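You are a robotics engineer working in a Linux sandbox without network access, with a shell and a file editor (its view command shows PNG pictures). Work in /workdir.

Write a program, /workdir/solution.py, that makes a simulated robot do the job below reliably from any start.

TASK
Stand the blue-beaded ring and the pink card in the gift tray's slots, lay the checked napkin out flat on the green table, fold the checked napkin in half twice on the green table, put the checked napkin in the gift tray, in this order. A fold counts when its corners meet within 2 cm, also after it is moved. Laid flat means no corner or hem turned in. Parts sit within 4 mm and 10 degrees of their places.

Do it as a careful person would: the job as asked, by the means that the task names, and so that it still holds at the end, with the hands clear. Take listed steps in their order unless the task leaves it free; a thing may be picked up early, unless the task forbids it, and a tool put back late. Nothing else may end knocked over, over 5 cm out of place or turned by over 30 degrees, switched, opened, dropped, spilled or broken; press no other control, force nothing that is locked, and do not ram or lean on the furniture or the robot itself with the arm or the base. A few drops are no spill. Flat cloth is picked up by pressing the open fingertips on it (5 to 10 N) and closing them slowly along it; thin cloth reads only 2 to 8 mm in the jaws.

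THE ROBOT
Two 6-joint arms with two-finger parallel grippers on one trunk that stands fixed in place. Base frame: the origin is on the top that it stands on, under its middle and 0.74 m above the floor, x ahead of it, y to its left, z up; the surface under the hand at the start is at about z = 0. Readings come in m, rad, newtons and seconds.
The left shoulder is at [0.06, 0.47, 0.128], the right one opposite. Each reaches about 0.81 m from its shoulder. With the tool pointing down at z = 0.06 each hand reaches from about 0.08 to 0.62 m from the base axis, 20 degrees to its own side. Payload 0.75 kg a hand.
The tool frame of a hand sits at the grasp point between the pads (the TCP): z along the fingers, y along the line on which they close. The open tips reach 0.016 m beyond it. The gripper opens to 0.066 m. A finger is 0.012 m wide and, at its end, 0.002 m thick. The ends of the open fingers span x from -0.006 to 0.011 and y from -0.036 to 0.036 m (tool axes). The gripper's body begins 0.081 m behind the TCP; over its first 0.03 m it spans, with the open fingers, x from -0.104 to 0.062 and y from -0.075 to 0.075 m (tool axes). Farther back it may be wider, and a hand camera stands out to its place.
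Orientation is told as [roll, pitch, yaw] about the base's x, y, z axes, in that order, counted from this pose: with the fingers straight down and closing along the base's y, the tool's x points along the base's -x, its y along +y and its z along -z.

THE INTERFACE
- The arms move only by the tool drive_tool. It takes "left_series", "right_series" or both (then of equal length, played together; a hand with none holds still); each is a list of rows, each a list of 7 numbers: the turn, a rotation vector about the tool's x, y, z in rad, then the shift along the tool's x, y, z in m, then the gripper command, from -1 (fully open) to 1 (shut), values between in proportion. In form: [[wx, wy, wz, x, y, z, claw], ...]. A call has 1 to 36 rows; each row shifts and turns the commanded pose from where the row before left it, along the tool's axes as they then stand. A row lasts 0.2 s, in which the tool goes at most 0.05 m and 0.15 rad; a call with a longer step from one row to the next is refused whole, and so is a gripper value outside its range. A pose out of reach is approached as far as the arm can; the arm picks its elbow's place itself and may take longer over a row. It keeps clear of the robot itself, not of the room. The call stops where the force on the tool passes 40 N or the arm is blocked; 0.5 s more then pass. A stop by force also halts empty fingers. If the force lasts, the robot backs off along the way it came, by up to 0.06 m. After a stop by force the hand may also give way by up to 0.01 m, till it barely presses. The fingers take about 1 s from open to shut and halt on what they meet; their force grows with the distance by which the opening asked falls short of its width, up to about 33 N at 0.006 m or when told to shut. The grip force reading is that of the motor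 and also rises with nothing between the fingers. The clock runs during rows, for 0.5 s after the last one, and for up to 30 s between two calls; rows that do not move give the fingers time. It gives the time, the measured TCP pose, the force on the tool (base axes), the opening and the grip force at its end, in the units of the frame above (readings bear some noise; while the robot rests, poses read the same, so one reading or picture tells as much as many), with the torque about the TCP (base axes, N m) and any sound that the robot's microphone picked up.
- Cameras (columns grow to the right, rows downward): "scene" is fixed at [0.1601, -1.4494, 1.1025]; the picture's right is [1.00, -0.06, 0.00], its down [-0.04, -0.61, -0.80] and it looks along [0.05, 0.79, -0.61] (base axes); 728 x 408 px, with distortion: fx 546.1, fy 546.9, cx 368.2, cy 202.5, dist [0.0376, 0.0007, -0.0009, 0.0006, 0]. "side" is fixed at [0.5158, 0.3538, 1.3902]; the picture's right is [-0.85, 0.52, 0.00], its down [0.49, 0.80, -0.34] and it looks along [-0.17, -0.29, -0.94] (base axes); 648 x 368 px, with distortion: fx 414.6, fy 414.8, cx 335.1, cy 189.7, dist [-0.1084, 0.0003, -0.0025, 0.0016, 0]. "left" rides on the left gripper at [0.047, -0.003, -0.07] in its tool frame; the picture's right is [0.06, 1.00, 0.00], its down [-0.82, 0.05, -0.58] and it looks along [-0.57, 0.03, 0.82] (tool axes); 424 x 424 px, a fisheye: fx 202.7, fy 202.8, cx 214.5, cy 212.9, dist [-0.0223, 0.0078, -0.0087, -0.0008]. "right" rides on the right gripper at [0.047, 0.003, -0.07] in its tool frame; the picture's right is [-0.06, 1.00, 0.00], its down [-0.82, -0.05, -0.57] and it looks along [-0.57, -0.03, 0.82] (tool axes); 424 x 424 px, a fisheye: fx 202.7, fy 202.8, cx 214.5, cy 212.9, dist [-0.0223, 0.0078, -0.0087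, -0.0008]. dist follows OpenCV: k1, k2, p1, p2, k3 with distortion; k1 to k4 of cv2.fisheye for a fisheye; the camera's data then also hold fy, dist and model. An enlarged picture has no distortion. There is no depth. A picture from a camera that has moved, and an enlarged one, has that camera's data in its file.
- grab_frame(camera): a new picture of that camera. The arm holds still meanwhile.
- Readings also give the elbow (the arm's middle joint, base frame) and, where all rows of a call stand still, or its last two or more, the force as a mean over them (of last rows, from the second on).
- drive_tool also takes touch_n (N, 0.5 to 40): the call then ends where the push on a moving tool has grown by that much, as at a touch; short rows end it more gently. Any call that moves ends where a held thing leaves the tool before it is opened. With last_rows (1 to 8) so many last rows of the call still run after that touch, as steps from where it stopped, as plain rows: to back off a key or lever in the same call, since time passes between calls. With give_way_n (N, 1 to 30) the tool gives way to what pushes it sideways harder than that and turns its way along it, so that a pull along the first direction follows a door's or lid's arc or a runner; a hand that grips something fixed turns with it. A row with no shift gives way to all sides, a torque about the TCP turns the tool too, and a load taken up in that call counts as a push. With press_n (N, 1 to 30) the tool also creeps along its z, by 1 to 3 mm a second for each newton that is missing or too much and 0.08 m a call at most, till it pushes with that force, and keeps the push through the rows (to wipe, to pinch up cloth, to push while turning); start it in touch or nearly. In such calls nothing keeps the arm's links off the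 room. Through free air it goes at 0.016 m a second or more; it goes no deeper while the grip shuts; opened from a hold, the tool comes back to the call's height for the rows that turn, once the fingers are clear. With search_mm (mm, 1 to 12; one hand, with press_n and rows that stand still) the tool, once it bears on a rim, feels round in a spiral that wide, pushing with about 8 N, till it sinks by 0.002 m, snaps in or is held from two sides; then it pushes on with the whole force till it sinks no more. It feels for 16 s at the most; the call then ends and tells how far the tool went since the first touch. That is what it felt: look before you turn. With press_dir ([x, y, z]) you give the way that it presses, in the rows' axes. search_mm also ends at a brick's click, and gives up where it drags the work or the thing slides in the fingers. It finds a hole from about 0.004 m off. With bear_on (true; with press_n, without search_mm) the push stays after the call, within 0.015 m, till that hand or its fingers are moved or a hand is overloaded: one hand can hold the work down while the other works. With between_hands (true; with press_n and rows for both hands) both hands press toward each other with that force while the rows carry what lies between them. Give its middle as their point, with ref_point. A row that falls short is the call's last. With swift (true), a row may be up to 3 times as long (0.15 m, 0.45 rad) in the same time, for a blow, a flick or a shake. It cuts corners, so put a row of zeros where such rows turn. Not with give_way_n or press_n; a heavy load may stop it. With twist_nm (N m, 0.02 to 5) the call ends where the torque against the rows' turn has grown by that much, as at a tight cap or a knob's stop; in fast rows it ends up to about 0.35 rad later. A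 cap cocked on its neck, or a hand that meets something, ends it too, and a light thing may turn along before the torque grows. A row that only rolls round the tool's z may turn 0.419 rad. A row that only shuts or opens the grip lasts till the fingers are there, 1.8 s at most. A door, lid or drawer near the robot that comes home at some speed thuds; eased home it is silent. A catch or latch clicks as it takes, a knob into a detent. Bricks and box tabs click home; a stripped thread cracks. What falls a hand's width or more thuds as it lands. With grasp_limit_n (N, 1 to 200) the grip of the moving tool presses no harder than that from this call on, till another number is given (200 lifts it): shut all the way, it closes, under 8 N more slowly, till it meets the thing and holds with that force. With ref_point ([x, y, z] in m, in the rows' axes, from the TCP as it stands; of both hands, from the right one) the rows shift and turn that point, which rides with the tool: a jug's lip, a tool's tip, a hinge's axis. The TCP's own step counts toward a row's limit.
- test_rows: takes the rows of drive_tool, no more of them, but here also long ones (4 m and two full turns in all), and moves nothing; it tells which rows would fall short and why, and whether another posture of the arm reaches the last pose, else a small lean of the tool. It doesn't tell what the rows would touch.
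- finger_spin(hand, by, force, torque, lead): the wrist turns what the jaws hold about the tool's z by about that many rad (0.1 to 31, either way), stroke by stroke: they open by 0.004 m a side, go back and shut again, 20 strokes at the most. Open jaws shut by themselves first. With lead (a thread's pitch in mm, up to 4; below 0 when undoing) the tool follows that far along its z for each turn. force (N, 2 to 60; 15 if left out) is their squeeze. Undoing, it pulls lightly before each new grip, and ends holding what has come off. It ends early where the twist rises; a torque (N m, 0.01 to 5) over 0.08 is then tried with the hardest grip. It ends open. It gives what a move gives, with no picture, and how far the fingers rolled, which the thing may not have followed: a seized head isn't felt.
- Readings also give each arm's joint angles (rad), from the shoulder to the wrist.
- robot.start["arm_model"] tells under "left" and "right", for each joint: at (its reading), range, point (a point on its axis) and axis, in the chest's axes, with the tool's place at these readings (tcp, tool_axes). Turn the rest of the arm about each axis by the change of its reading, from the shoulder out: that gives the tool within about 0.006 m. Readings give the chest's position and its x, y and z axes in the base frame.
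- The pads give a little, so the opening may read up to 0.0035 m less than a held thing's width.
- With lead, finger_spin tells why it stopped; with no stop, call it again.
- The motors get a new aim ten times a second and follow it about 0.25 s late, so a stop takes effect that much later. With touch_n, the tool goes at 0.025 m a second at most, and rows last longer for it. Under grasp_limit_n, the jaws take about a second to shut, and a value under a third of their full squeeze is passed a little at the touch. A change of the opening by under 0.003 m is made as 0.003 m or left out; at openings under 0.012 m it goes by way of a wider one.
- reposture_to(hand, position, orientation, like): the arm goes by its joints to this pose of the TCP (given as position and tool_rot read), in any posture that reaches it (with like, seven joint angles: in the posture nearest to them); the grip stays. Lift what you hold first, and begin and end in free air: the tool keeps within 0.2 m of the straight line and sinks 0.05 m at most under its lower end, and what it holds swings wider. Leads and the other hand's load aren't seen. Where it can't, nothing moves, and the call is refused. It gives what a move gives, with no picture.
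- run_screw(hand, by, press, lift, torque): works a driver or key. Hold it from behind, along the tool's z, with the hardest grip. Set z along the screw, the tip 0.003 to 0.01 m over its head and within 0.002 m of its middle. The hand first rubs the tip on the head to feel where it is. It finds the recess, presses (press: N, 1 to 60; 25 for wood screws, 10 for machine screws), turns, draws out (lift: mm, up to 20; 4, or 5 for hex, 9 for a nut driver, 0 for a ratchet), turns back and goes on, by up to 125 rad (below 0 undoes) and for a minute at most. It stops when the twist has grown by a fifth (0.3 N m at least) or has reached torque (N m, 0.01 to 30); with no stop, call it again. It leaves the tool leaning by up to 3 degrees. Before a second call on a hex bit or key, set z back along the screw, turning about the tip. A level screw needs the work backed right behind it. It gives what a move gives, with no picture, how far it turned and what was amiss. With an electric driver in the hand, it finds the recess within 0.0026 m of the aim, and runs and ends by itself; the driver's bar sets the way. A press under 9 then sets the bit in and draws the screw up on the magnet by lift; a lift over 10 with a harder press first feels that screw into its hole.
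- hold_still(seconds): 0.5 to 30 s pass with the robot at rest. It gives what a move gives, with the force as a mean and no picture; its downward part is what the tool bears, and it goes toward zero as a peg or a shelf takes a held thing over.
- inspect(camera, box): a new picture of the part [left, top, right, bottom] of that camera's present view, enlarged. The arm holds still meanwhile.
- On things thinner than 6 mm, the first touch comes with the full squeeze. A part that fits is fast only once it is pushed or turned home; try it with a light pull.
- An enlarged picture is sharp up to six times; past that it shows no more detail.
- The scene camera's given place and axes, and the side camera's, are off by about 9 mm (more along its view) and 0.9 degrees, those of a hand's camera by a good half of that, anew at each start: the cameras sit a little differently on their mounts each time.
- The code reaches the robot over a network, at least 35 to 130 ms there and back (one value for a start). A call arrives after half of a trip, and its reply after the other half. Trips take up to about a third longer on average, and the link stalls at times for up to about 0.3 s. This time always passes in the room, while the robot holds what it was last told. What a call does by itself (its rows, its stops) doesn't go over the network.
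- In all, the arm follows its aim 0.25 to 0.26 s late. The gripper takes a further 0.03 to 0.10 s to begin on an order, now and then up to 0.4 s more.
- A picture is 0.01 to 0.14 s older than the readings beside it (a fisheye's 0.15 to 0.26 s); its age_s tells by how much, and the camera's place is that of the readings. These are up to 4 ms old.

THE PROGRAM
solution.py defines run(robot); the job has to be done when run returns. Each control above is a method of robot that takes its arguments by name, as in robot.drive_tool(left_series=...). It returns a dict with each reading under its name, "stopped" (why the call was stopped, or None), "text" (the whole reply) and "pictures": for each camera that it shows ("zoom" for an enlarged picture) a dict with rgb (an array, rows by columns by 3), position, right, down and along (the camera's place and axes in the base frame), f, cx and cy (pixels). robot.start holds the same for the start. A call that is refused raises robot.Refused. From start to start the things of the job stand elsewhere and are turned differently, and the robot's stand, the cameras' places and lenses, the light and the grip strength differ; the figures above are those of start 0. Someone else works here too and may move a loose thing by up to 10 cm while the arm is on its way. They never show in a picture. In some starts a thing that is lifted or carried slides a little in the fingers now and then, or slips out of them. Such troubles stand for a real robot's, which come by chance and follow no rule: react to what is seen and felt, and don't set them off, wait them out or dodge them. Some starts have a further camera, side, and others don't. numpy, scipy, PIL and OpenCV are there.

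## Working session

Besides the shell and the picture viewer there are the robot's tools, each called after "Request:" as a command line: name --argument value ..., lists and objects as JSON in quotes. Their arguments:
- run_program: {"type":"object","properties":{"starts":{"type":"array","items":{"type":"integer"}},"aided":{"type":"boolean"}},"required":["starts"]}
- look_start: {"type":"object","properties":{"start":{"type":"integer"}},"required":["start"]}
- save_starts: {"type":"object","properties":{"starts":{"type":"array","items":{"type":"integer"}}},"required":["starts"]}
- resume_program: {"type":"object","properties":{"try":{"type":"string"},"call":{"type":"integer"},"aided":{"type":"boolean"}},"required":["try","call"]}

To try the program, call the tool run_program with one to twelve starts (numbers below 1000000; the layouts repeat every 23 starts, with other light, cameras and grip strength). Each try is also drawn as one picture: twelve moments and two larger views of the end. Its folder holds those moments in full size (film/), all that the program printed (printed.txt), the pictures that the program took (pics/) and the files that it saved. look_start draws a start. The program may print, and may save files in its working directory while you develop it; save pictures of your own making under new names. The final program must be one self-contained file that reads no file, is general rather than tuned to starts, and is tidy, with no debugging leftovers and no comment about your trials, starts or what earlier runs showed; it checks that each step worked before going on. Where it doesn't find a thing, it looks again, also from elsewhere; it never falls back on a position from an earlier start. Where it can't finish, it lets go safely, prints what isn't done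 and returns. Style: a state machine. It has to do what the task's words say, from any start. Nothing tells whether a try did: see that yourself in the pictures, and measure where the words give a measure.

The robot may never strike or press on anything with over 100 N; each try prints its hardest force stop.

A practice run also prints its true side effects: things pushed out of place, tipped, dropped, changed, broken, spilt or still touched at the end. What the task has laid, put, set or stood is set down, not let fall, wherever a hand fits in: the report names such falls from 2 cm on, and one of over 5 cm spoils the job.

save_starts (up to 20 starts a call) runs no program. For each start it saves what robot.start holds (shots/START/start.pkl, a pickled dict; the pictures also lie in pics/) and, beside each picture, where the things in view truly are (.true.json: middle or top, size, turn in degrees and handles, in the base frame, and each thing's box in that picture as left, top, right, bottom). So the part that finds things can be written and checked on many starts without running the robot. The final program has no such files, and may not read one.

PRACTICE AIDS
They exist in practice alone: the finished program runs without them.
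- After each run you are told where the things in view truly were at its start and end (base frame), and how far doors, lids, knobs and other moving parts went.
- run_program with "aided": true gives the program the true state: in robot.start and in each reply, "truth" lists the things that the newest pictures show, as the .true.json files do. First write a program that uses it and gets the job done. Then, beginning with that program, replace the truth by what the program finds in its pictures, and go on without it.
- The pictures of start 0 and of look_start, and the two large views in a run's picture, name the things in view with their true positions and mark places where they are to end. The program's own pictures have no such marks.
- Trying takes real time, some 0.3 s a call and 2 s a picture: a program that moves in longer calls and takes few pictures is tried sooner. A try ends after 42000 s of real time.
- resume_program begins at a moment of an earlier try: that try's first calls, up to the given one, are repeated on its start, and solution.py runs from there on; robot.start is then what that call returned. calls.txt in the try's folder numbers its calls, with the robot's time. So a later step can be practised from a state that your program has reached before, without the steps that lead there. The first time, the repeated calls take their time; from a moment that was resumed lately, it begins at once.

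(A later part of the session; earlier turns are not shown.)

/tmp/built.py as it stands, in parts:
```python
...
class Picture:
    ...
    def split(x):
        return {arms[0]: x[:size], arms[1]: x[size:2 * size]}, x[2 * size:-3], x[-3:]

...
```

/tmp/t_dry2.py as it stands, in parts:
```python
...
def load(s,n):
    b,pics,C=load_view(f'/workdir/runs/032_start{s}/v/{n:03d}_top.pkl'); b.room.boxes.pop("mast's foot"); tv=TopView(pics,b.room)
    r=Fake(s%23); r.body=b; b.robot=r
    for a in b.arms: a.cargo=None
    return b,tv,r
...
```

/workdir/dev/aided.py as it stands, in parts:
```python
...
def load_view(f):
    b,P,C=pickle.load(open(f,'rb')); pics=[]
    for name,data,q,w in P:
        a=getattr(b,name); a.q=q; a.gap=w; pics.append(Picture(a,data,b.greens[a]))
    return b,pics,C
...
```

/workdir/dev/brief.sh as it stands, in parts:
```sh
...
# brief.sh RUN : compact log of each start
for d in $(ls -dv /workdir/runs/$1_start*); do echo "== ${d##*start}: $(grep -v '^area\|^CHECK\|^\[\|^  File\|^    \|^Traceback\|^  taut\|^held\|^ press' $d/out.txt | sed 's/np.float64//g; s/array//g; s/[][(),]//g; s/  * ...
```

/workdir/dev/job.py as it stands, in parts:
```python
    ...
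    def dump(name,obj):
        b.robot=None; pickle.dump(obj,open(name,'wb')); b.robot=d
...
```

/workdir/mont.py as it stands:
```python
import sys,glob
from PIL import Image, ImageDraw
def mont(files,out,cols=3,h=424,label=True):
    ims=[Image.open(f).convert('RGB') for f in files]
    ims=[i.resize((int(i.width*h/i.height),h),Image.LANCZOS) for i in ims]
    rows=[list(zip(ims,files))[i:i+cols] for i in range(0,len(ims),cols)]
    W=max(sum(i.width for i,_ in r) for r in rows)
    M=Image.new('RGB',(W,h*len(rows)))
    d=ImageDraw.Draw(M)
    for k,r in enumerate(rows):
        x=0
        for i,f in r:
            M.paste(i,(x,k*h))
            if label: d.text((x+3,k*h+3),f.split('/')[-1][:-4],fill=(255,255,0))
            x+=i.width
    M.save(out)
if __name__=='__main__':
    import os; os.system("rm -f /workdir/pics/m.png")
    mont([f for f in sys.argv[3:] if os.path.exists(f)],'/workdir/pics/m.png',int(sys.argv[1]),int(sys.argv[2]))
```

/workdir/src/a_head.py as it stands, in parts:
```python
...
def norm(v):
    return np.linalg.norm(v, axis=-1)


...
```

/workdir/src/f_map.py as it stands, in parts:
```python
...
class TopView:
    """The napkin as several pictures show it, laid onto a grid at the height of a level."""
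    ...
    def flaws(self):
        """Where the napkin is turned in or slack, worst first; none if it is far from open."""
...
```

Request:
run_program --starts '[94,95,97,98,83,84]' --aided true

```text
start 94: the program ran to its end; ended at 352 s after 185 calls; force stops 0; side effects: none; picture: runs/099_start94/film.png
truly, at the start (base frame, m): blue-beaded ring middle [0.136, 0.321, 0.038], turned 77.0 degrees; pink card middle [0.299, 0.45, 0.038], turned -67.0 degrees; checked napkin middle [0.389, 0.273, 0.025], its own corners [[0.284, 0.302, 0.005], [0.357, 0.208, 0.001], [0.349, 0.209, 0.018], [0.477, 0.368, 0.001]], 22% lying open; green table top [0.33, 0.005, 0.0], turned -90.0 degrees; gift tray top [0.305, -0.33, 0.005], turned -90.0 degrees; card stand middle [0.3, 0.45, 0.013], turned -67.0 degrees; ring block middle [0.21, 0.275, 0.015], turned -90.0 degrees; gift tray middle [0.33, -0.33, 0.016], turned -90.0 degrees
truly, at the end (base frame, m): blue-beaded ring middle [0.136, 0.321, 0.038], turned 77.0 degrees; pink card middle [0.299, 0.45, 0.038], turned -67.0 degrees; checked napkin middle [0.344, 0.012, 0.002], its own corners [[0.515, 0.185, 0.001], [0.184, 0.164, 0.001], [0.164, -0.156, 0.001], [0.488, -0.148, 0.004]], 89% lying open; green table top [0.33, 0.005, 0.0], turned -90.0 degrees; gift tray top [0.301, -0.339, 0.005], turned -93.0 degrees; ring block middle [0.21, 0.275, 0.015], turned -90.0 degrees; gift tray middle [0.326, -0.341, 0.016], turned -93.0 degrees; card stand middle [0.3, 0.45, 0.013], turned -67.0 degrees

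start 95: the program ran to its end; ended at 354 s after 176 calls; force stops 0; side effects: none; picture: runs/099_start95/film.png
truly, at the start (base frame, m): blue-beaded ring middle [0.13, 0.253, 0.038], turned 119.0 degrees; pink card middle [0.211, 0.435, 0.038], turned -80.0 degrees; checked napkin middle [0.406, 0.308, 0.025], its own corners [[0.299, 0.316, 0.018], [0.372, 0.226, 0.001], [0.402, 0.239, 0.015], [0.446, 0.439, 0.005]], 20% lying open; green table top [0.33, 0.005, 0.0], turned -90.0 degrees; gift tray top [0.305, -0.33, 0.005], turned -90.0 degrees; gift tray middle [0.33, -0.33, 0.016], turned -90.0 degrees; ring block middle [0.21, 0.275, 0.015], turned -90.0 degrees; card stand middle [0.212, 0.435, 0.013], turned -80.0 degrees; fretwork pane middle [0.142, -0.7, 0.053], turned 0.0 degrees; fretwork pane middle [0.142, -0.75, 0.053], turned 0.0 degrees; pink votive middle [0.28, -0.85, 0.03], turned -90.0 degrees; pane block middle [0.142, -0.775, 0.013], turned -90.0 degrees; fretwork pane middle [0.142, -0.8, 0.053], turned 0.0 degrees
truly, at the end (base frame, m): blue-beaded ring middle [0.13, 0.253, 0.038], turned 119.0 degrees; pink card middle [0.211, 0.435, 0.038], turned -80.0 degrees; checked napkin middle [0.303, -0.325, 0.009], its own corners [[0.372, -0.252, 0.009], [0.381, -0.238, 0.013], [0.382, -0.237, 0.008], [0.381, -0.239, 0.006]], 26% lying open; green table top [0.33, 0.005, 0.0], turned -90.0 degrees; gift tray top [0.305, -0.33, 0.005], turned -90.0 degrees; gift tray middle [0.33, -0.33, 0.016], turned -90.0 degrees; fretwork pane middle [0.142, -0.7, 0.053], turned 0.0 degrees; fretwork pane middle [0.142, -0.75, 0.053], turned 0.0 degrees; ring block middle [0.21, 0.275, 0.015], turned -90.0 degrees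; fretwork pane middle [0.142, -0.8, 0.053], turned 0.0 degrees; pane block middle [0.142, -0.775, 0.013], turned -90.0 degrees

start 97: the program ran to its end; ended at 347 s after 182 calls; force stops 0; side effects: none; picture: runs/099_start97/film.png
truly, at the start (base frame, m): blue-beaded ring middle [0.07, 0.119, 0.038], turned 49.0 degrees; pink card middle [0.17, 0.267, 0.038], turned -89.0 degrees; checked napkin middle [0.372, 0.411, 0.024], its own corners [[0.279, 0.392, 0.015], [0.359, 0.33, 0.001], [0.353, 0.35, 0.013], [0.389, 0.557, 0.005]], 21% lying open; green table top [0.33, 0.005, 0.0], turned -90.0 degrees; gift tray top [0.305, -0.33, 0.005], turned -90.0 degrees; card stand middle [0.171, 0.267, 0.013], turned -89.0 degrees; gift tray middle [0.33, -0.33, 0.016], turned -90.0 degrees; ring block middle [0.047, 0.214, 0.015], turned -52.0 degrees
truly, at the end (base frame, m): blue-beaded ring middle [0.07, 0.119, 0.038], turned 49.0 degrees; pink card middle [0.17, 0.267, 0.038], turned -89.0 degrees; checked napkin middle [0.333, 0.027, 0.002], its own corners [[0.16, 0.178, 0.001], [0.495, 0.208, 0.007], [0.496, -0.124, 0.001], [0.19, -0.143, 0.001]], 89% lying open; green table top [0.33, 0.005, 0.0], turned -90.0 degrees; gift tray top [0.305, -0.33, 0.005], turned -90.0 degrees; card stand middle [0.171, 0.267, 0.013], turned -89.0 degrees; gift tray middle [0.33, -0.33, 0.016], turned -90.0 degrees; ring block middle [0.047, 0.214, 0.015], turned -52.0 degrees

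start 98: the program ran to its end; ended at 523 s after 260 calls; force stops 0; side effects: none; picture: runs/099_start98/film.png
truly, at the start (base frame, m): blue-beaded ring middle [0.127, 0.292, 0.038], turned 159.0 degrees; pink card middle [0.236, 0.428, 0.038], turned -68.0 degrees; checked napkin middle [0.408, 0.293, 0.024], its own corners [[0.302, 0.297, 0.009], [0.389, 0.221, 0.001], [0.391, 0.221, 0.019], [0.433, 0.418, 0.003]], 19% lying open; green table top [0.33, 0.005, 0.0], turned -90.0 degrees; gift tray top [0.305, -0.33, 0.005], turned -90.0 degrees; gift tray middle [0.33, -0.33, 0.016], turned -90.0 degrees; ring block middle [0.21, 0.275, 0.015], turned -90.0 degrees; card stand middle [0.237, 0.429, 0.013], turned -68.0 degrees; fretwork pane middle [0.142, -0.7, 0.053], turned 0.0 degrees; fretwork pane middle [0.142, -0.75, 0.053], turned 0.0 degrees; pink votive middle [0.28, -0.85, 0.03], turned -90.0 degrees; pane block middle [0.142, -0.775, 0.013], turned -90.0 degrees; fretwork pane middle [0.142, -0.8, 0.053], turned 0.0 degrees
truly, at the end (base frame, m): blue-beaded ring middle [0.127, 0.292, 0.038], turned 159.0 degrees; pink card middle [0.236, 0.428, 0.038], turned -68.0 degrees; checked napkin middle [0.315, -0.333, 0.008], its own corners [[0.389, -0.26, 0.006], [0.323, -0.308, 0.007], [0.378, -0.234, 0.01], [0.375, -0.234, 0.008]], 26% lying open; green table top [0.33, 0.005, 0.0], turned -90.0 degrees; gift tray top [0.305, -0.33, 0.005], turned -90.0 degrees; gift tray middle [0.33, -0.33, 0.016], turned -90.0 degrees; fretwork pane middle [0.142, -0.7, 0.053], turned 0.0 degrees; fretwork pane middle [0.142, -0.75, 0.053], turned 0.0 degrees; fretwork pane middle [0.142, -0.8, 0.053], turned 0.0 degrees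; ring block middle [0.21, 0.275, 0.015], turned -90.0 degrees; pane block middle [0.142, -0.775, 0.013], turned -90.0 degrees

start 83: the program ran to its end; ended at 372 s after 195 calls; force stops 0; side effects: none; picture: runs/099_start83/film.png
truly, at the start (base frame, m): blue-beaded ring middle [0.122, 0.279, 0.038], turned -109.0 degrees; pink card middle [0.303, 0.461, 0.038], turned -98.0 degrees; checked napkin middle [0.378, 0.292, 0.024], its own corners [[0.292, 0.347, 0.001], [0.303, 0.234, 0.001], [0.319, 0.251, 0.008], [0.514, 0.358, 0.006]], 21% lying open; green table top [0.33, 0.005, 0.0], turned -90.0 degrees; gift tray top [0.305, -0.33, 0.005], turned -90.0 degrees; ring block middle [0.21, 0.275, 0.015], turned -90.0 degrees; card stand middle [0.305, 0.461, 0.013], turned -98.0 degrees; gift tray middle [0.33, -0.33, 0.016], turned -90.0 degrees
truly, at the end (base frame, m): blue-beaded ring middle [0.122, 0.279, 0.038], turned -109.0 degrees; pink card middle [0.303, 0.461, 0.038], turned -98.0 degrees; checked napkin middle [0.292, -0.003, 0.004], its own corners [[0.358, -0.182, 0.001], [0.358, -0.177, 0.002], [0.374, 0.166, 0.006], [0.373, 0.161, 0.005]], 48% lying open; green table top [0.33, 0.005, 0.0], turned -90.0 degrees; gift tray top [0.305, -0.33, 0.005], turned -90.0 degrees; ring block middle [0.21, 0.275, 0.015], turned -90.0 degrees; gift tray middle [0.33, -0.33, 0.016], turned -90.0 degrees; card stand middle [0.305, 0.461, 0.013], turned -98.0 degrees

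start 84: the program ran to its end; ended at 362 s after 197 calls; force stops 0; side effects: none; picture: runs/099_start84/film.png
truly, at the start (base frame, m): blue-beaded ring middle [0.087, 0.217, 0.038], turned 177.0 degrees; pink card middle [0.257, 0.444, 0.038], turned -51.0 degrees; checked napkin middle [0.426, 0.272, 0.022], its own corners [[0.341, 0.341, 0.001], [0.369, 0.213, 0.001], [0.39, 0.226, 0.025], [0.544, 0.361, 0.001]], 21% lying open; green table top [0.33, 0.005, 0.0], turned -90.0 degrees; gift tray top [0.305, -0.33, 0.005], turned -90.0 degrees; gift tray middle [0.33, -0.33, 0.016], turned -90.0 degrees; card stand middle [0.258, 0.445, 0.013], turned -51.0 degrees; ring block middle [0.122, 0.29, 0.015], turned -74.0 degrees; pink votive middle [0.28, -0.85, 0.03], turned -90.0 degrees
truly, at the end (base frame, m): blue-beaded ring middle [0.087, 0.217, 0.038], turned 177.0 degrees; pink card middle [0.257, 0.444, 0.038], turned -51.0 degrees; checked napkin middle [0.37, 0.127, 0.002], its own corners [[0.209, -0.048, 0.012], [0.541, -0.033, 0.001], [0.531, 0.272, 0.001], [0.224, 0.282, 0.001]], 88% lying open; green table top [0.33, 0.005, 0.0], turned -90.0 degrees; gift tray top [0.305, -0.33, 0.005], turned -90.0 degrees; card stand middle [0.258, 0.445, 0.013], turned -51.0 degrees; ring block middle [0.122, 0.29, 0.015], turned -74.0 degrees; gift tray middle [0.33, -0.33, 0.016], turned -90.0 degrees
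```

```bash
cd /workdir; for s in 94 95 97 98 83 84; do echo "#### $s"; grep -h "NAP\|flaws\|MEND\|hem \|trail\|MISS\|^[a-z_]*: \|FAIL\|== [fsp][ieolt][rcao]" runs/099_start$s/out.txt | sed 's/area [0-9.]* //; s/\[real [0-9]*\] //; s/sides \[.*\] folds//; s/cuts.*//' | cut -c1-150; done
```

```text
#### 94
 29 NAP dev 23  (None, None) | open 0.22 top 73 
29 t51 == flatten
 29 trail ['left'] [482 340]
 46 NAP dev 22  (None, None) | open 0.39 top 38 
46 t89 == flatten
 46 hem 1.21 [568 257] [340  98]
 62 NAP dev 6  (None, None) | open 0.62 top 33 
62 t126 == flatten
 62 hem 2.10L [448 -53] [ 223 -150]
 83 NAP dev 11  (None, None) | open 0.83 top 18 
     flaws 48T@206,-107 46@240,-116 42T@373,-125 31T@484,-147 17@524,-163
 83 MEND right 48T@206,-107 n [-0.3 -0.9] pin [289 137]
 99 NAP dev 13  (None, None) | open 0.83 top 18 
     flaws 43@189,-128 38T@355,-137 33T@466,-153 25@210,-131 19@510,-162
 99 MEND right 43@189,-128 n [-0.1 -1. ] pin [218 124]
 109 NAP dev 14  (None, None) | open 0.83 top 18 
     flaws 38T@356,-137 33T@488,-158 30@202,-133 27@213,-135 19T@511,-162
 109 MEND right 30T@202,-133 n [-0.7 -0.7] pin [457 126]
 126 NAP dev 23  (None, None) | open 0.82 top 23 
     flaws 35T@329,-147 34T@455,-151 30T@493,-151 17@190,138 14T@197,-184
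 126 MEND right 30T@493,-151 n [ 0.2 -1. ] pin [447 119]
 143 NAP dev 16  (None, None) | open 0.82 top 27 
     flaws 36T@335,-151 28@190,-153 27T@217,-159 26@458,-163 17@496,-182
 143 MEND right 28@190,-153 n [-0.7 -0.7] pin [456 115]
 154 NAP dev 15  (None, None) | open 0.78 top 29 
154 t288 == flatten
 154 hem 2.40L [497 129] [227 129]
 174 NAP dev 4  (0, None) | open 0.96 top 12 
     flaws 5@185,-145 4@180,-102 4@512,-110 3T@515,177 2@232,-149
 174 MEND right 5@185,-145 n [-0.7 -0.7] pin [491 152]
 185 NAP dev 11  (None, None) | open 0.89 top 16 
     flaws 24T@488,-145 23@335,-145 22@447,-149 12@189,-5 12@506,-7
#### 95
 29 NAP dev 34  (None, None) | open 0.20 top 79 
29 t52 == flatten
 29 trail ['left'] [450 393]
 46 NAP dev 14  (None, None) | open 0.35 top 50 
46 t92 == flatten
 46 hem 1.06 [394   0] [583 239]
 65 NAP dev 15  (None, None) | open 0.56 top 30 
65 t132 == flatten
 65 hem 2.35L [276  25] [447 218]
 87 NAP dev 3  (0, 0) | open 0.97 top 10 
     flaws 4@172,-145 4@513,179 3@173,-97 3@507,-111 2@456,-155
87 t176 == first_fold
 103 NAP dev 4  (1, 1) | open 0.50 top 17 pairs 3 3 [ 379 -173    1] [ 382 -174    1] [382 169   3] [380 168   1] 
103 t207 == place_napkin
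 113 NAP dev 5  (1, 1) | open 0.50 top 17 pairs 3 4 [ 219 -158    1] [ 219 -161    1] [513   9   3] [510  10   1] 
120 t243 == second_fold
 123 NAP dev 11  (None, 1) | open 0.49 top 16 pairs 3 4 [ -95 -252   -1] [ -93 -249   -2] [ 242 -181    3] [ 241 -179    1] 
 133 MISS [ 1 -3] askew 0 plain 0.36 1.00 hand [-24 -67] | [-11  -7] z26 [-8 -2] z18 [-4  1] z3 [-4 -1] z1
 138 MISS [-1 -3] askew -1 plain 0.36 1.00 hand [  8 -61] | [-9 -4] z6 [-5 -1] z6 [-3  0] z3 [-4 -2] z1
 141 NAP dev 2  (2, 2) | open 0.26 top 33 worst 7 [ 238 -177    6] [ 242 -179    6] [ 244 -180    3] [ 243 -178    1] 
141 t280 == place_napkin
 152 NAP dev 2  (2, 2) | open 0.26 top 27 worst 7 [391  86   6] [395  87   6] [397  88   3] [395  88   1] 
152 t302 == stow_napkin
 176 NAP dev 2  (2, 2) | open 0.26 top 39 worst 18 [ 381 -238   13] [ 372 -252    9] [ 382 -237    8] [ 381 -239    6] 
#### 97
 42 NAP dev 30  (None, None) | open 0.21 top 81 
42 t71 == flatten
 42 trail ['left'] [467 517]
flatten: a pinch came up empty
 52 NAP dev 39  (None, None) | open 0.23 top 67 
52 t92 == flatten
 52 trail ['left'] [417 551]
flatten: stopped in row 4 (left hand): the held thing left the tool; the commanded pose is now the measured one
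 63 NAP dev 37  (None, None) | open 0.24 top 66 
63 t113 == flatten
 63 trail ['left'] [343 363]
 79 NAP dev 13  (None, None) | open 0.31 top 62 
79 t151 == flatten
 79 hem 0.79 [445  38] [409 152]
 94 NAP dev 18  (None, None) | open 0.59 top 36 
94 t193 == flatten
 94 hem 2.06L [454 -84] [456 108]
 116 NAP dev 10  (None, None) | open 0.87 top 23 
     flaws 42@502,134 27T@191,-119 26T@452,147 25@467,-125 20T@323,173
 116 MEND left 42@502,134 n [-0.  1.] pin [499 -83]
 126 NAP dev 12  (None, None) | open 0.93 top 18 
     flaws 28T@197,-122 18@516,-116 7@467,-126 7@447,197 5@223,-135
 126 MEND right 28T@197,-122 n [-0.8 -0.6] pin [472 110]
 143 NAP dev 5  (None, None) | open 0.93 top 10 
     flaws 25T@178,-137 8@329,-139 8@321,186 7@157,178 7@494,-133
 143 MEND right 25@178,-137 n [-0.7 -0.7] pin [471 163]
 154 NAP dev 6  (None, None) | open 0.92 top 11 
     flaws 24T@180,-145 10@156,173 10@490,-132 10@328,-140 10@322,181
 154 MEND right 24T@180,-145 n [-0.7 -0.7] pin [468 127]
 171 NAP dev 5  (None, None) | open 0.94 top 10 
     flaws 25T@175,-148 10@156,173 10@491,-134 8@329,-143 8@320,181
 171 MEND right 25@175,-148 n [-0.7 -0.7] pin [469 138]
 182 NAP dev 10  (None, None) | open 0.89 top 12 
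     flaws 25T@190,-140 11@160,177 11@492,-127 11@334,-129 11@324,189
#### 98
 29 NAP dev 30  (None, None) | open 0.19 top 68 
29 t52 == flatten
 29 trail ['left'] [477 266]
 46 NAP dev 26  (None, None) | open 0.35 top 44 
46 t96 == flatten
 46 hem 0.71L [422  16] [579 146]
 66 NAP dev 18  (None, None) | open 0.61 top 38 
66 t138 == flatten
 66 hem 0.94L [274 -64] [276 149]
 83 NAP dev 11  (None, None) | open 0.80 top 25 
83 t175 == flatten
 83 hem 1.91L [ 486 -129] [226 -99]
 102 NAP dev 9  (None, None) | open 0.93 top 21 
     flaws 27@163,155 24@188,168 6@339,-133 6@308,194 4@509,-117
 102 MEND left 27@163,155 n [-0.7  0.7] pin [424 -99]
 113 NAP dev 15  (None, None) | open 0.82 top 28 
     flaws 31@511,-118 28T@185,117 26@210,119 23@488,-123 20@245,-154
 113 MEND right 31@511,-118 n [ 0.8 -0.6] pin [205  93]
 124 NAP dev 9  (None, None) | open 0.85 top 17 
     flaws 36T@195,121 23@212,130 20@213,-155 20@494,181 15@381,-147
 124 MEND left 36T@195,121 n [-0.8  0.6] pin [ 512 -126]
 141 NAP dev 8  (None, None) | open 0.89 top 19 
     flaws 18@213,-156 18@493,184 12@259,-157 12@222,155 8@378,-149
 141 MEND right 18@213,-156 n [-0.6 -0.8] pin [472 157]
 152 NAP dev 9  (None, None) | open 0.91 top 13 
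     flaws 24@207,136 23@324,159 20T@159,129 7@174,-7 7@502,14
 152 MEND left 24@207,136 n [-0.1  1. ] pin [ 238 -152]
 162 NAP dev 6  (0, 0) | open 0.96 top 9 
     flaws 5@169,-11 5@500,14 3@175,-132 3@510,-105 3@157,154
162 t319 == first_fold
 178 NAP dev 5  (1, 1) | open 0.51 top 16 pairs 7 10 [ 358 -184    8] [ 349 -188    7] [396 156   3] [390 153   2] 
178 t351 == place_napkin
 188 NAP dev 2  (1, 1) | open 0.51 top 16 pairs 6 10 [ 227 -158    8] [ 218 -153    7] [525   7   4] [520  10   2] 
195 t391 == second_fold
 198 NAP dev 18  (None, 1) | open 0.49 top 14 pairs 6 11 [ -95 -255    0] [-100 -247   -5] [ 241 -190    4] [ 237 -186    2] 
 208 MISS [9 6] askew 10 plain 0.48 1.00 hand [-28 -70] | [-19  -6] z34 [7 4] z5 [ 5 -1] z3 [-30 -37] z2
 210 MISS [5 5] askew 7 plain 0.38 0.99 hand [-38 -74] | [-17 -10] z24 [6 3] z5 [ 4 -1] z3 [-39 -55] z2
 212 MISS [ 6 -9] askew -20 plain 0.19 0.98 hand [-42 -79] | [-19 -15] z20 [6 4] z4 [-51 -64] z2 [4 0] z2
 218 MISS [-3 10] askew 12 plain 0.26 1.00 hand [-15 -64] | [9 6] z5 [-16 -16] z3 [6 1] z3 [-53 -64] z2
 224 NAP dev 4  (2, None) | open 0.26 top 36 
224 t448 == place_napkin
 236 NAP dev 3  (2, None) | open 0.26 top 32 
236 t472 == stow_napkin
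 260 NAP dev 3  (2, None) | open 0.26 top 28 
#### 83
 36 NAP dev 24  (None, None) | open 0.21 top 81 
36 t62 == flatten
 36 trail ['left'] [323 272]
 52 NAP dev 13  (None, None) | open 0.25 top 49 
52 t101 == flatten
 52 hem 1.08 [381 160] [570 246]
 80 NAP dev 30  (None, None) | open 0.57 top 49 
80 t153 == flatten
 80 hem 2.26L [418  51] [188 147]
 100 NAP dev 5  (None, None) | open 0.98 top 8 
     flaws 13T@199,191 -0@181,-91 -0@522,-97 -0@473,-142 -0@482,197
 100 MEND left 13T@199,191 n [-0.8  0.6] pin [495 -60]
 116 NAP dev 5  (None, None) | open 0.91 top 8 
     flaws 13@184,-117 13@512,191 12T@187,205 5@231,-121 5@223,210
 116 MEND right 13@184,-117 n [-0.7 -0.7] pin [483 168]
 127 NAP dev 9  (None, None) | open 0.90 top 15 
     flaws 43@175,169 23@170,33 23@157,-79 22@167,154 22@194,181
 127 MEND left 43@175,169 n [-0.7  0.7] pin [ 433 -121]
 137 NAP dev 7  (None, None) | open 0.89 top 10 
     flaws 10@157,41 10@478,20 8@149,-124 8@480,190 5@196,-129
 137 MEND left 10@157,41 n [-1.  0.] pin [445  35]
 151 NAP dev 33  (None, None) | open 0.94 top 11 
     flaws 8@296,-129 8@309,194 8T@145,202 5@175,-125 5@189,205
 151 MEND right 8@296,-129 n [-0.1 -1. ] pin [314 162]
 161 NAP dev 6  (0, None) | open 0.95 top 7 
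     flaws 5@135,25 5@466,13 3@141,145 3@476,137 3@129,-98
161 t308 == first_fold
 177 NAP dev 4  (None, 1) | open 0.50 top 12 pairs 4 7 [ 362 -187    1] [ 363 -183    1] [390 156  12] [384 156   8] 
177 t339 == flatten
 177 hem 2.37L [ 208 -143] [232 146]
flatten: a pinch came up empty
 195 NAP dev 5  (None, 1) | open 0.48 top 29 pairs 5 5 [ 358 -177    2] [ 358 -182    1] [374 166   6] [373 161   5] 
#### 84
 36 NAP dev 28  (None, None) | open 0.21 top 67 
36 t63 == flatten
 36 trail ['left'] [515 344]
 54 NAP dev 24  (None, None) | open 0.45 top 59 
54 t102 == flatten
 54 hem 1.56 [477  58] [577 252]
 70 NAP dev 20  (None, None) | open 0.57 top 34 
70 t139 == flatten
 70 hem 1.56L [524 -74] [520 141]
 88 NAP dev 25  (None, None) | open 0.76 top 36 
88 t176 == flatten
 88 hem 1.88L [ 197 -107] [447 -95]
 108 NAP dev 14  (None, None) | open 0.84 top 32 
     flaws 49T@217,183 45@383,166 43T@254,183 28@511,181 23@519,31
 108 MEND left 49T@217,183 n [-0.2  1. ] pin [281 -86]
 125 NAP dev 15  (None, None) | open 0.84 top 34 
     flaws 36T@365,185 29@510,182 23@212,205 22@248,210 20T@478,183
 125 MEND left 29@510,182 n [0.8 0.6] pin [217 -52]
 136 NAP dev 21  (None, None) | open 0.83 top 17 
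     flaws 54T@402,201 40T@253,219 24T@265,224 21@512,221 17T@554,222
 136 MEND left 40T@253,219 n [-0.7  0.7] pin [511 -54]
 154 NAP dev 19  (None, None) | open 0.91 top 17 
     flaws 25@366,223 21@486,229 17T@530,231 9@244,254 6@361,-79
 154 MEND left 25@366,223 n [0. 1.] pin [365 -46]
 165 NAP dev 15  (None, None) | open 0.92 top 15 
     flaws 21@483,249 20@362,253 17@530,246 7@199,101 7@524,92
 165 MEND left 21@483,249 n [-0.  1.] pin [495 -38]
 177 NAP dev 23  (None, None) | open 0.87 top 18 
     flaws 25@359,261 21@478,289 17T@523,289 13@536,-32 11T@204,258
 177 MEND left 21T@478,289 n [-0.1  1. ] pin [506  -3]
 197 NAP dev 24  (None, None) | open 0.88 top 18 
     flaws 23@369,270 21@484,293 17T@531,289 13T@215,268 13@538,-30
```

```bash
cd /workdir; python mont.py 4 400 runs/099_start83/v/{100,116,127,137}_top.png runs/099_start97/v/{116,126,143,154}_top.png runs/099_start98/v/{102,113,124,141}_top.png; grep -h -A7 "MEND" runs/099_start83/out.txt | grep -v "^ *[0-9]:\|flaws\|==" | cut -c1-130 | head -30; grep -h -A7 "MEND" runs/099_start97/out.txt | grep -v "^ *[0-9]:\|flaws\|==" | cut -c1-130 | head -30
```

```text
 100 MEND left 13T@199,191 n [-0.8  0.6] pin [495 -60]
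   106 shut tip s-47 z6 gap 1.9 | corner s-43 t9 z1 [-4.  8.  6.]
   108 landed tip s-84 z7 gap 1.9 | corner s-73 t10 z0 [ 3. -7.  0.]
   112 stroked tip s26 z7 gap 24.3 | corner s37 t7 z0 [ 5. -7.  1.]
 116 NAP area 0.1126 dev 5 sides [341 340 333 330] folds (None, None) | open 0.91 top 8 cuts [ 1 11  2 11]
--
 116 MEND right 13@184,-117 n [-0.7 -0.7] pin [483 168]
   123 stroked tip s26 z6 gap 24.8 | corner s69 t8 z17 [ 4. 10.  2.]
 127 NAP area 0.1093 dev 9 sides [326 344 331 321] folds (None, None) | open 0.90 top 15 cuts [3 1 4 3]
 127 MEND left 43@175,169 n [-0.7  0.7] pin [ 433 -121]
   133 stroked tip s35 z7 gap 24.3 | corner s66 t-4 z7 [ 5. -9.  2.]
 137 NAP area 0.1104 dev 7 sides [326 330 343 327] folds (None, None) | open 0.89 top 10 cuts [2 2 6 1]
 137 MEND left 10@157,41 n [-1.  0.] pin [445  35]
   144 stroked tip s18 z5 gap 24.4 | corner s17 t-162 z1 [ 5. -9.  2.]
 151 NAP area 0.1133 dev 33 sides [331 329 348 331] folds (None, None) | open 0.94 top 11 cuts [7 6 7 4]
 151 MEND right 8@296,-129 n [-0.1 -1. ] pin [314 162]
   157 stroked tip s21 z5 gap 25.0 | corner s14 t170 z1 [ 5. 10.  1.]
 161 NAP area 0.1162 dev 6 sides [335 349 332 346] folds (0, None) | open 0.95 top 7 cuts [7 3 6 1]
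 168 pinch [[0.8, 0.1, -0.8], [-0.3, 0.5, 0.6]] [0.0046, 0.0029] [0.0019, 0.0022]
 116 MEND left 42@502,134 n [-0.  1.] pin [499 -83]
   122 stroked tip s55 z6 gap 24.6 | corner s79 t19 z0 [11. -6.  0.]
 126 NAP area 0.1104 dev 12 sides [325 338 330 337] folds (None, None) | open 0.93 top 18 cuts [ 5 23 12  0]
 126 MEND right 28T@197,-122 n [-0.8 -0.6] pin [472 110]
   133 shut tip s-48 z4 gap 1.6 | corner s-28 t0 z1 [-4. -9.  6.]
   135 landed tip s-84 z5 gap 1.6 | corner s-58 t1 z1 [ 3.  9. -1.]
   139 stroked tip s41 z5 gap 24.8 | corner s32 t3 z0 [ 2.  8. -1.]
 143 NAP area 0.1115 dev 5 sides [326 332 335 342] folds (None, None) | open 0.93 top 10 cuts [ 1 18  3  6]
--
 143 MEND right 25@178,-137 n [-0.7 -0.7] pin [471 163]
   150 stroked tip s37 z5 gap 25.3 | corner s30 t6 z0 [2. 7. 1.]
 154 NAP area 0.1090 dev 6 sides [324 324 333 339] folds (None, None) | open 0.92 top 11 cuts [ 0 15  2  3]
 154 MEND right 24T@180,-145 n [-0.7 -0.7] pin [468 127]
   161 shut tip s-47 z4 gap 0.0 | corner s-35 t2 z1 [-4. -8.  5.]
   163 landed tip s-83 z5 gap 0.0 | corner s-11 t0 z1 [3. 9. 0.]
   167 stroked tip s38 z6 gap 25.1 | corner s7 t-2 z1 [ 2.  7. -2.]
 171 NAP area 0.1115 dev 5 sides [333 334 332 338] folds (None, None) | open 0.94 top 10 cuts [ 2 22  1  3]
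--
 171 MEND right 25@175,-148 n [-0.7 -0.7] pin [469 138]
   178 stroked tip s37 z5 gap 25.3 | corner s29 t-1 z0 [3. 8. 2.]
 182 NAP area 0.1074 dev 10 sides [323 315 333 339] folds (None, None) | open 0.89 top 12 cuts [ 1 14  1  6]
END 346 calls 182 ring [ 70 119  38] y49 t0 card [170 267  38] y-89 t2 stand [171 267  13] y-89 t0 block [ 47 214  15] y-52 t0 ope
```

View /workdir/pics/m.png

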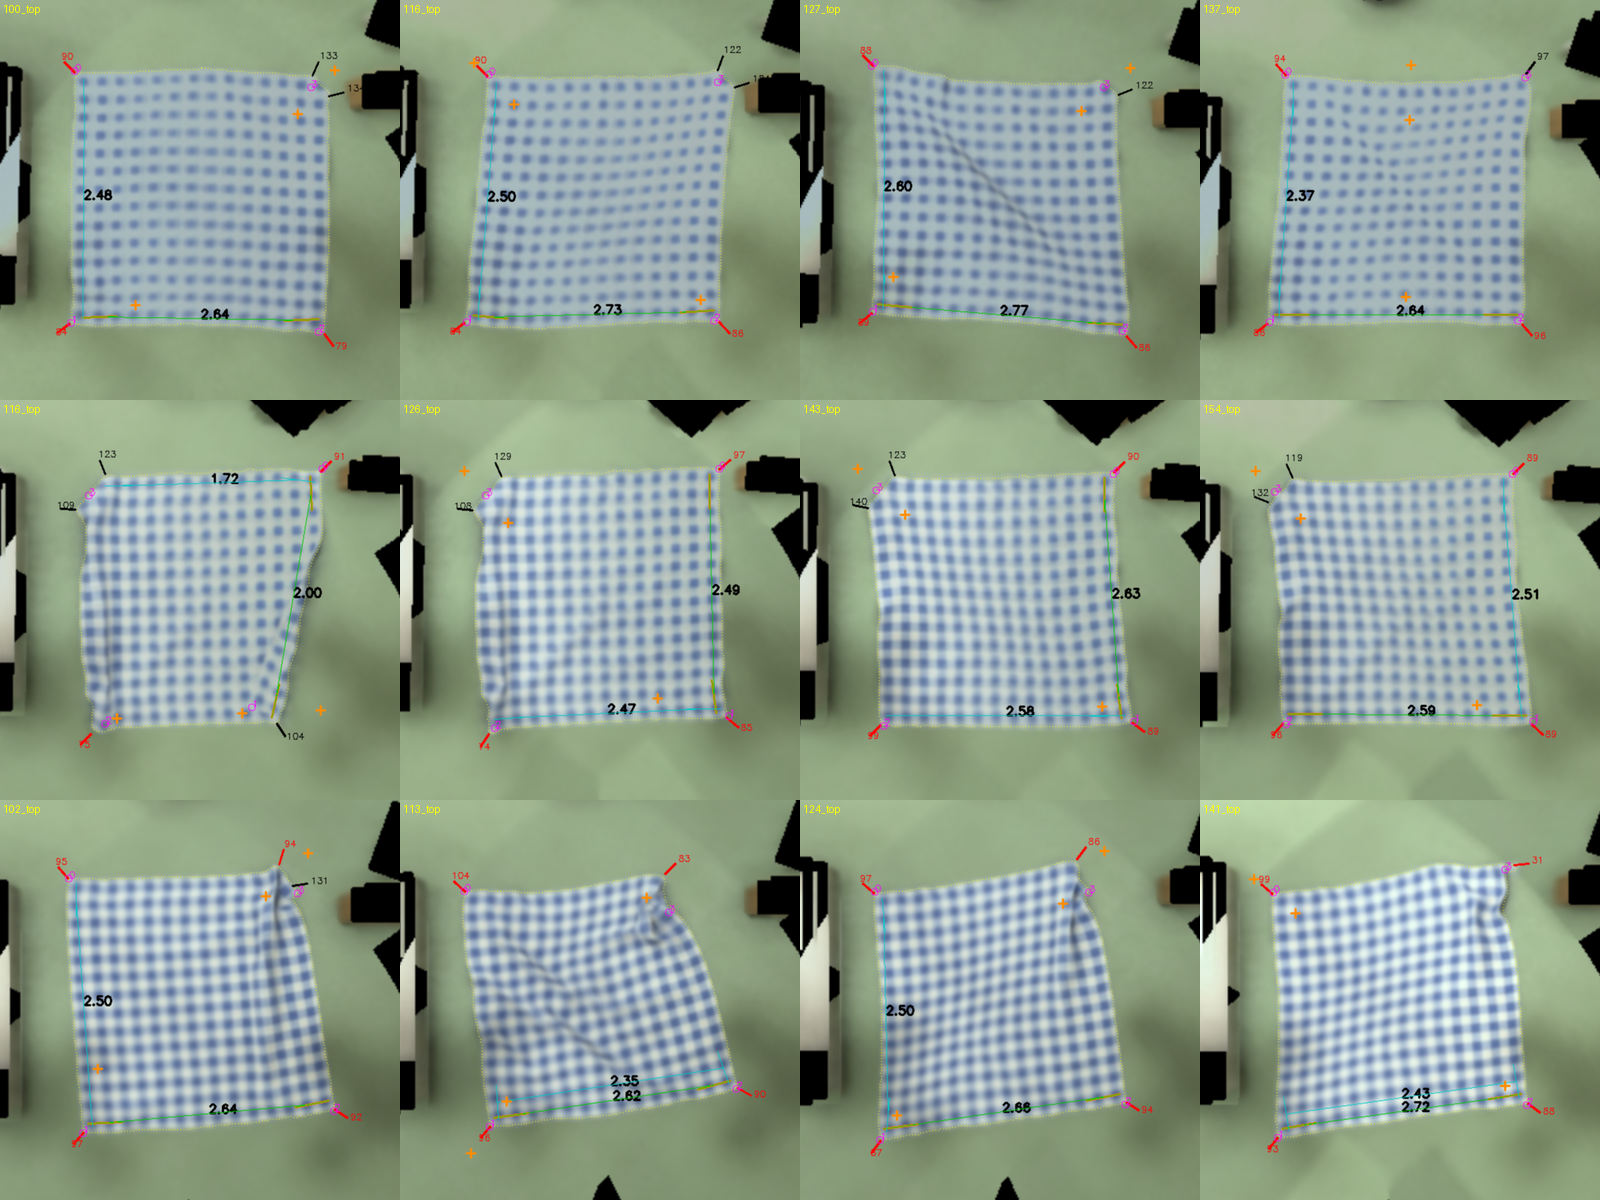

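```bash
cd /workdir; ls runs/099_start83/v runs/099_start97/v | tr '\n' ' '; python mont.py 3 420 $(ls runs/099_start83/v/*{shut,landed}* | head -2) $(ls runs/099_start83/v/*stroked* | head -1) $(ls runs/099_start97/v/*shut* | head -1) $(ls runs/099_start97/v/*landed* | head -1) $(ls runs/099_start97/v/*stroked* | sed -n 2p)
```

```text
runs/099_start83/v: 033_fit.pkl 033_ring_left.png 036_top.pkl 036_top.png 052_top.pkl 052_top.png 080_top.pkl 080_top.png 100_top.pkl 100_top.png 106_shut_left.png 108_landed_left.png 112_stroked_left.png 116_top.pkl 116_top.png 123_stroked_right.png 127_top.pkl 127_top.png 133_stroked_left.png 137_top.pkl 137_top.png 144_stroked_left.png 151_top.pkl 151_top.png 157_stroked_right.png 161_top.pkl 161_top.png 177_top.pkl 177_top.png 195_top.pkl 195_top.png  runs/099_start97/v: 033_fit.pkl 033_ring_left.png 040_block_left.png 040_fit.pkl 042_top.pkl 042_top.png 052_top.pkl 052_top.png 063_top.pkl 063_top.png 079_top.pkl 079_top.png 094_top.pkl 094_top.png 116_top.pkl 116_top.png 122_stroked_left.png 126_top.pkl 126_top.png 133_shut_right.png 135_landed_right.png 139_stroked_right.png 143_top.pkl 143_top.png 150_stroked_right.png 154_top.pkl 154_top.png 161_shut_right.png 163_landed_right.png 167_stroked_right.png 171_top.pkl 171_top.png 178_stroked_right.png 182_top.pkl 182_top.png 
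```

View /workdir/pics/m.png

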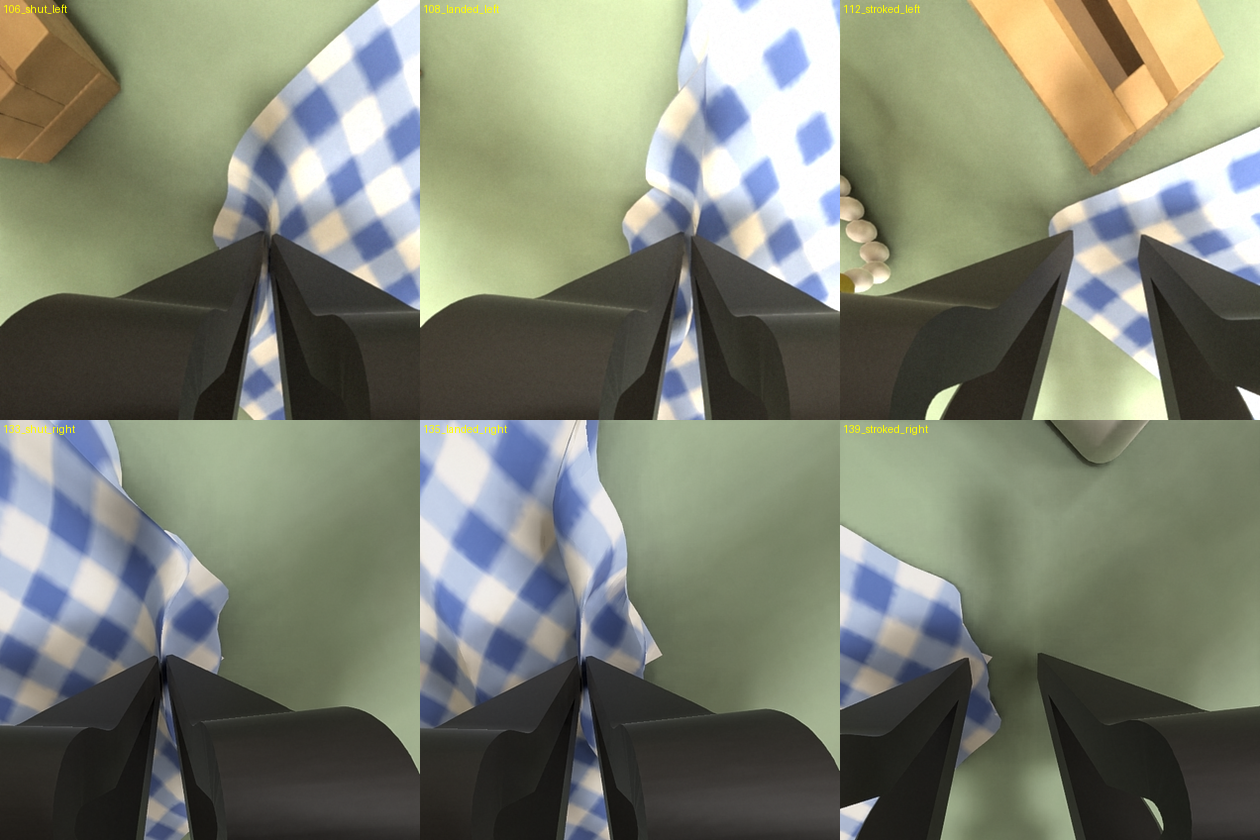

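```bash
cd /workdir; cat > /tmp/seq.py <<'E'
import sys,glob,re; sys.path[:0]=['/workdir/dev','/workdir/src']
from lab import *
from multiprocessing import Pool
def one(f):
    try:
        b,P,C=pickle.load(open(f,'rb'))
        if C is None or np.sort(norm(C[:,None]-C),1)[:,1].min()<0.2: return f,None
        b,pics,C=load_view(f); b.room.boxes.pop("mast's foot",None); top=TopView(pics,b.room); F=top.flaws()
        return f,([(x.size,x.p,x.tucked) for x in F],C)
    except Exception as e: return f,None
fs=sorted(sum((glob.glob(f'/workdir/runs/{r}*/v/*_top.pkl') for r in sys.argv[1:]),[]))
with Pool(2) as p: R=dict(p.map(one,fs))
pickle.dump(R,open('/tmp/seq.pkl','wb'))
E
time python /tmp/seq.py 08 090 095
cat > /tmp/seq2.py <<'E'
import pickle,glob,re,numpy as np
R=pickle.load(open('/tmp/seq.pkl','rb'))
for d in sorted({f.split('/v/')[0] for f in R}):
    out=[]; C=None; n=0
    for l in open(d+'/out.txt'):
        if m:=re.match(r' (\d+) NAP.*open (\S+)',l):
            r=R.get(f'{d}/v/{int(m[1]):03d}_top.pkl'); C=None
            if r and r[0]:
                F,C=r; n+=1; s=[]
                for k in range(4):
                    x=[x for x in F if np.linalg.norm((x[1]-C[k])[:2])<0.035 and x[0]>0.005]
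                    s.append('%d%s'%(x[0][0]*1e3,'T'*int(x[0][2])) if x else '^%d'%(C[k,2]*1e3) if C[k,2]>0.009 else '-')
                rest=[x for x in F if np.linalg.norm((x[1]-C)[:,:2],axis=1).min()>0.035 and x[0]>0.005]
                out.append('['+' '.join(s)+(' |%d%s'%(rest[0][0]*1e3,'T'*int(rest[0][2])) if rest else '')+']')
            else:
                C=r[1] if r else None; out.append('%d%%'%(float(m[2])*100))
        elif m:=re.match(r' \d+ hem \S+ (.*)',l):
            P=np.array(re.findall(r'-?\d+',m[1]),float).reshape(2,2)/1e3
            out.append('H'+(''.join(str(np.linalg.norm(C[:,:2]-p,axis=1).argmin()) for p in P) if C is not None else ''))
        elif 'FLIP' in l: out.append('FLIP')
        elif re.match(r' \d+ trail',l): out.append('T')
        elif '== first_fold' in l: out.append('FOLD')
        elif '== turn_out' in l: out.append('TUG')
    if n>1: print(d[14:],' '.join(out))
E
python /tmp/seq2.py
```

```text
090_start70 21% T 35% H 59% H 56% H [57T 9 - 34T |62T] H32 [- - - -] FOLD 50% 50% H 49% H 44% H 43% H 38% H 89% H [- 11T - -] H30 [- 12T - -] H23 FLIP [- 12T - 7 |11] H21 FLIP [^12 23 - 6 |57T] H32 [^11 ^12 ^18 26T |12T] H01 [- ^12 ^15 -] FOLD 50% 50% 32%
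090_start71 22% T 43% H 56% H [- 20 - 21T] H30 [- - - 36T |24] H12 [- - - ^18 |32T] H10 [29 11T - ^18 |8] H23 [- - 22T 27T |33T] H12 [- 33T - ^11 |20T] H23 [- - 36T - |6] H01 [- - 18 ^10] H30 [- - - -] H12 FLIP [- - - - |54T] H03 [- - - -] FOLD 51% 51% 48% H [21 7T - -]
090_start72 20% T 53% H 52% H 65% H [30 5 - 12T |34T] H12 [^10 32T - - |22T] H30 [- - - 11T] H21 [- - - 11T] H01 FLIP [^13 - - 8T |46T] H23 [- - 19T 7T |22] H10 [- - - 7T] H21 [- - 20T 6T] H03 [- - - ^10] FOLD 52% 51% 27% 26% 26%
090_start73 22% T 34% H 50% H 83% H12 [- 22T 41 - |39T] H03 [- - - -] FOLD 51% 51% 26% 26% 26% T 32% H 74% H [- 46T - 7 |29] H32 [- - - -] H30 [- - - - |8] H01 [- 41T - 12T |44T] H12 [- 25 - 13T |44T] H01 [- 31T - 13T |43T]
090_start74 21% T 25% T 41% H 42% T 44% H 56% H 75% H 77% H01 [- - 44T - |12] H01 [- 12T 6T -] H32 [- 12T - ^10] H30 FLIP [- 7T - - |57T] H12 [- ^10 - 5T] FOLD 50% 50% 26% 26% 26%
090_start75 19% T 31% T 34% H 62% H 73% H [- 31T - - |27T] H30 [- ^11 - 11T] H21 [- 25T - -] H30 FLIP [^10 - 9 ^16 |57T] H21 [- 13T - -] H30 [- 17 - -] H32 FLIP [- 6T - 48T |55T] H10 [- 5T - -] FOLD 52% 51% 26% H 27% H 24% H 21%
090_start76 21% T 46% H 43% H 71% H23 82% H [- 31 - - |19T] H23 [6 - 6 - |12T] H12 [- 11T - -] H30 [- - - 31 |22] H21 [- 11T - -] H30 FLIP [39 7T - 46 |50] H10 [- - - -] H03 [- ^11 - 30 |5] H21 [- ^13 - 9T] H10 [28T - - 8T |5] H21 FLIP [- - - - |55T] H03 [- - - 11T] H12 [- 12T - 12T]
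090_start77 23% T 39% H 40% H 40% H 41% H 39% H 38% H 38% H 39% T 42% H 42% H 53% H [22 - 16T - |34T] H10 [- - - 35T |27T] H32 [6 - 6 36T |24] H03 [- - 41 37 |33T] H10 [- 11T - 35T |20T] H32 [- - - 50T |20T] H03 [8 7 8T 41T |25] H21 [- 27T 18 7 |32T]
090_start78 23% T 39% H 56% H [- 30T 33 - |38T] H03 [- - - -] FOLD 49% 50% H 49% H 49% H 45% H 36% H [16T 18 15T 17 |10T] H21 [6T 5 - -] H03 [- - ^12 11T] H10 FLIP [11 - - 8T |48] H32 77% H01 [^13 47 - 8T |56T] H01 80% H32 [- - - ^12] FOLD 51% 51% 50% 50%
090_start79 21% T 36% H 55% H [28T 5 - 59T |29T] H12 [- - 32 17T |20] H10 [- 31 - 16T |5] H32 [- 8T - 26T] H21 [- - - 17T] H10 FLIP [- ^11 6 17T |53T] H32 [- 10T - 8T] H30 [- - 22 5T |46] H12 [- 14T - 6T] H03 FLIP [^24 9T - ^12 |55T] H12 [- 8T - 7T] H03 [- 6T - -] H32 [- 7T - -] H03 FLIP [- 11T - 53T |53T] H21 [- 11T - -]
090_start80 21% T 22% T 34% H 70% H30 [- 34T - ^12 |34T] H23 [- 42T - - |19T] H30 [- 34T - 50T |34T] H12 [32T 46T - 11T |35T] H01 [29T 35 32T 25T |43T] H01 [18T 20T - ^18 |35T] H32 [- 7T - -] H01 [- ^15 - -] FOLD 52% 51% 49% H 48% H [- 6T - -] H12 FLIP [- 51T - - |57T] H30 [- 8T - -] H21 [- - - -] FOLD 51% 50% 50% 49%
090_start81 23% T 47% H 56% H [20T 30 31T - |35T] H03 [- 20 - - |23] H32 [- 9 - 14T |11] H10 [21T - - 20T |23] H21 [- - 29 28T |23] H10 [- 55T - 13T |36T] H03 [17T 5T 24T 25T |23] H32 [22T ^11 - 27T |23] H21 [- ^12 28 23T |23]
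095_start80 21% T 22% T 31% H 43% H 67% H [- - 31 - |33T] H10 [21 32T - - |33T] H10 [17T 10 - 10 |21]
095_start83 21% T 24% T 50% H 63% H [- 30 59T - |37] H30 [- 27T 21T - |14T] H30 [- 26T 35T 41T |34T] H23 [- 23T 59 19T |34T]
095_start84 21% T 48% H 55% H [5 31T 10 - |35T] H03 [- - - -] FOLD 50% 50% 50% 27%
095_start94 22% T 33% H 33% H 51% H [- 18T - 47T |29T] H01 [31 36 - 7 |40T] H32 [- ^23 - -] H01 [- ^13 - -] FOLD 50%
095_start95 20% T 49% H 57% H [28T 11T 5 - |8] H30 [26T 11T - - |11] H23 [^13 12T - 28] H01 [- 12T - 27 |6] H21 [6 - 24 - |8]
095_start98 19% T 36% H 84% H10 [20T 29T - 18T |36T] H12 [- 27T - ^25 |15] H30 [- 11T - -] H23 [- 12T 19 - |12] H30 [- 12T - 30 |6]
real	3m49.092s
user	7m8.706s
sys	0m7.405s
```

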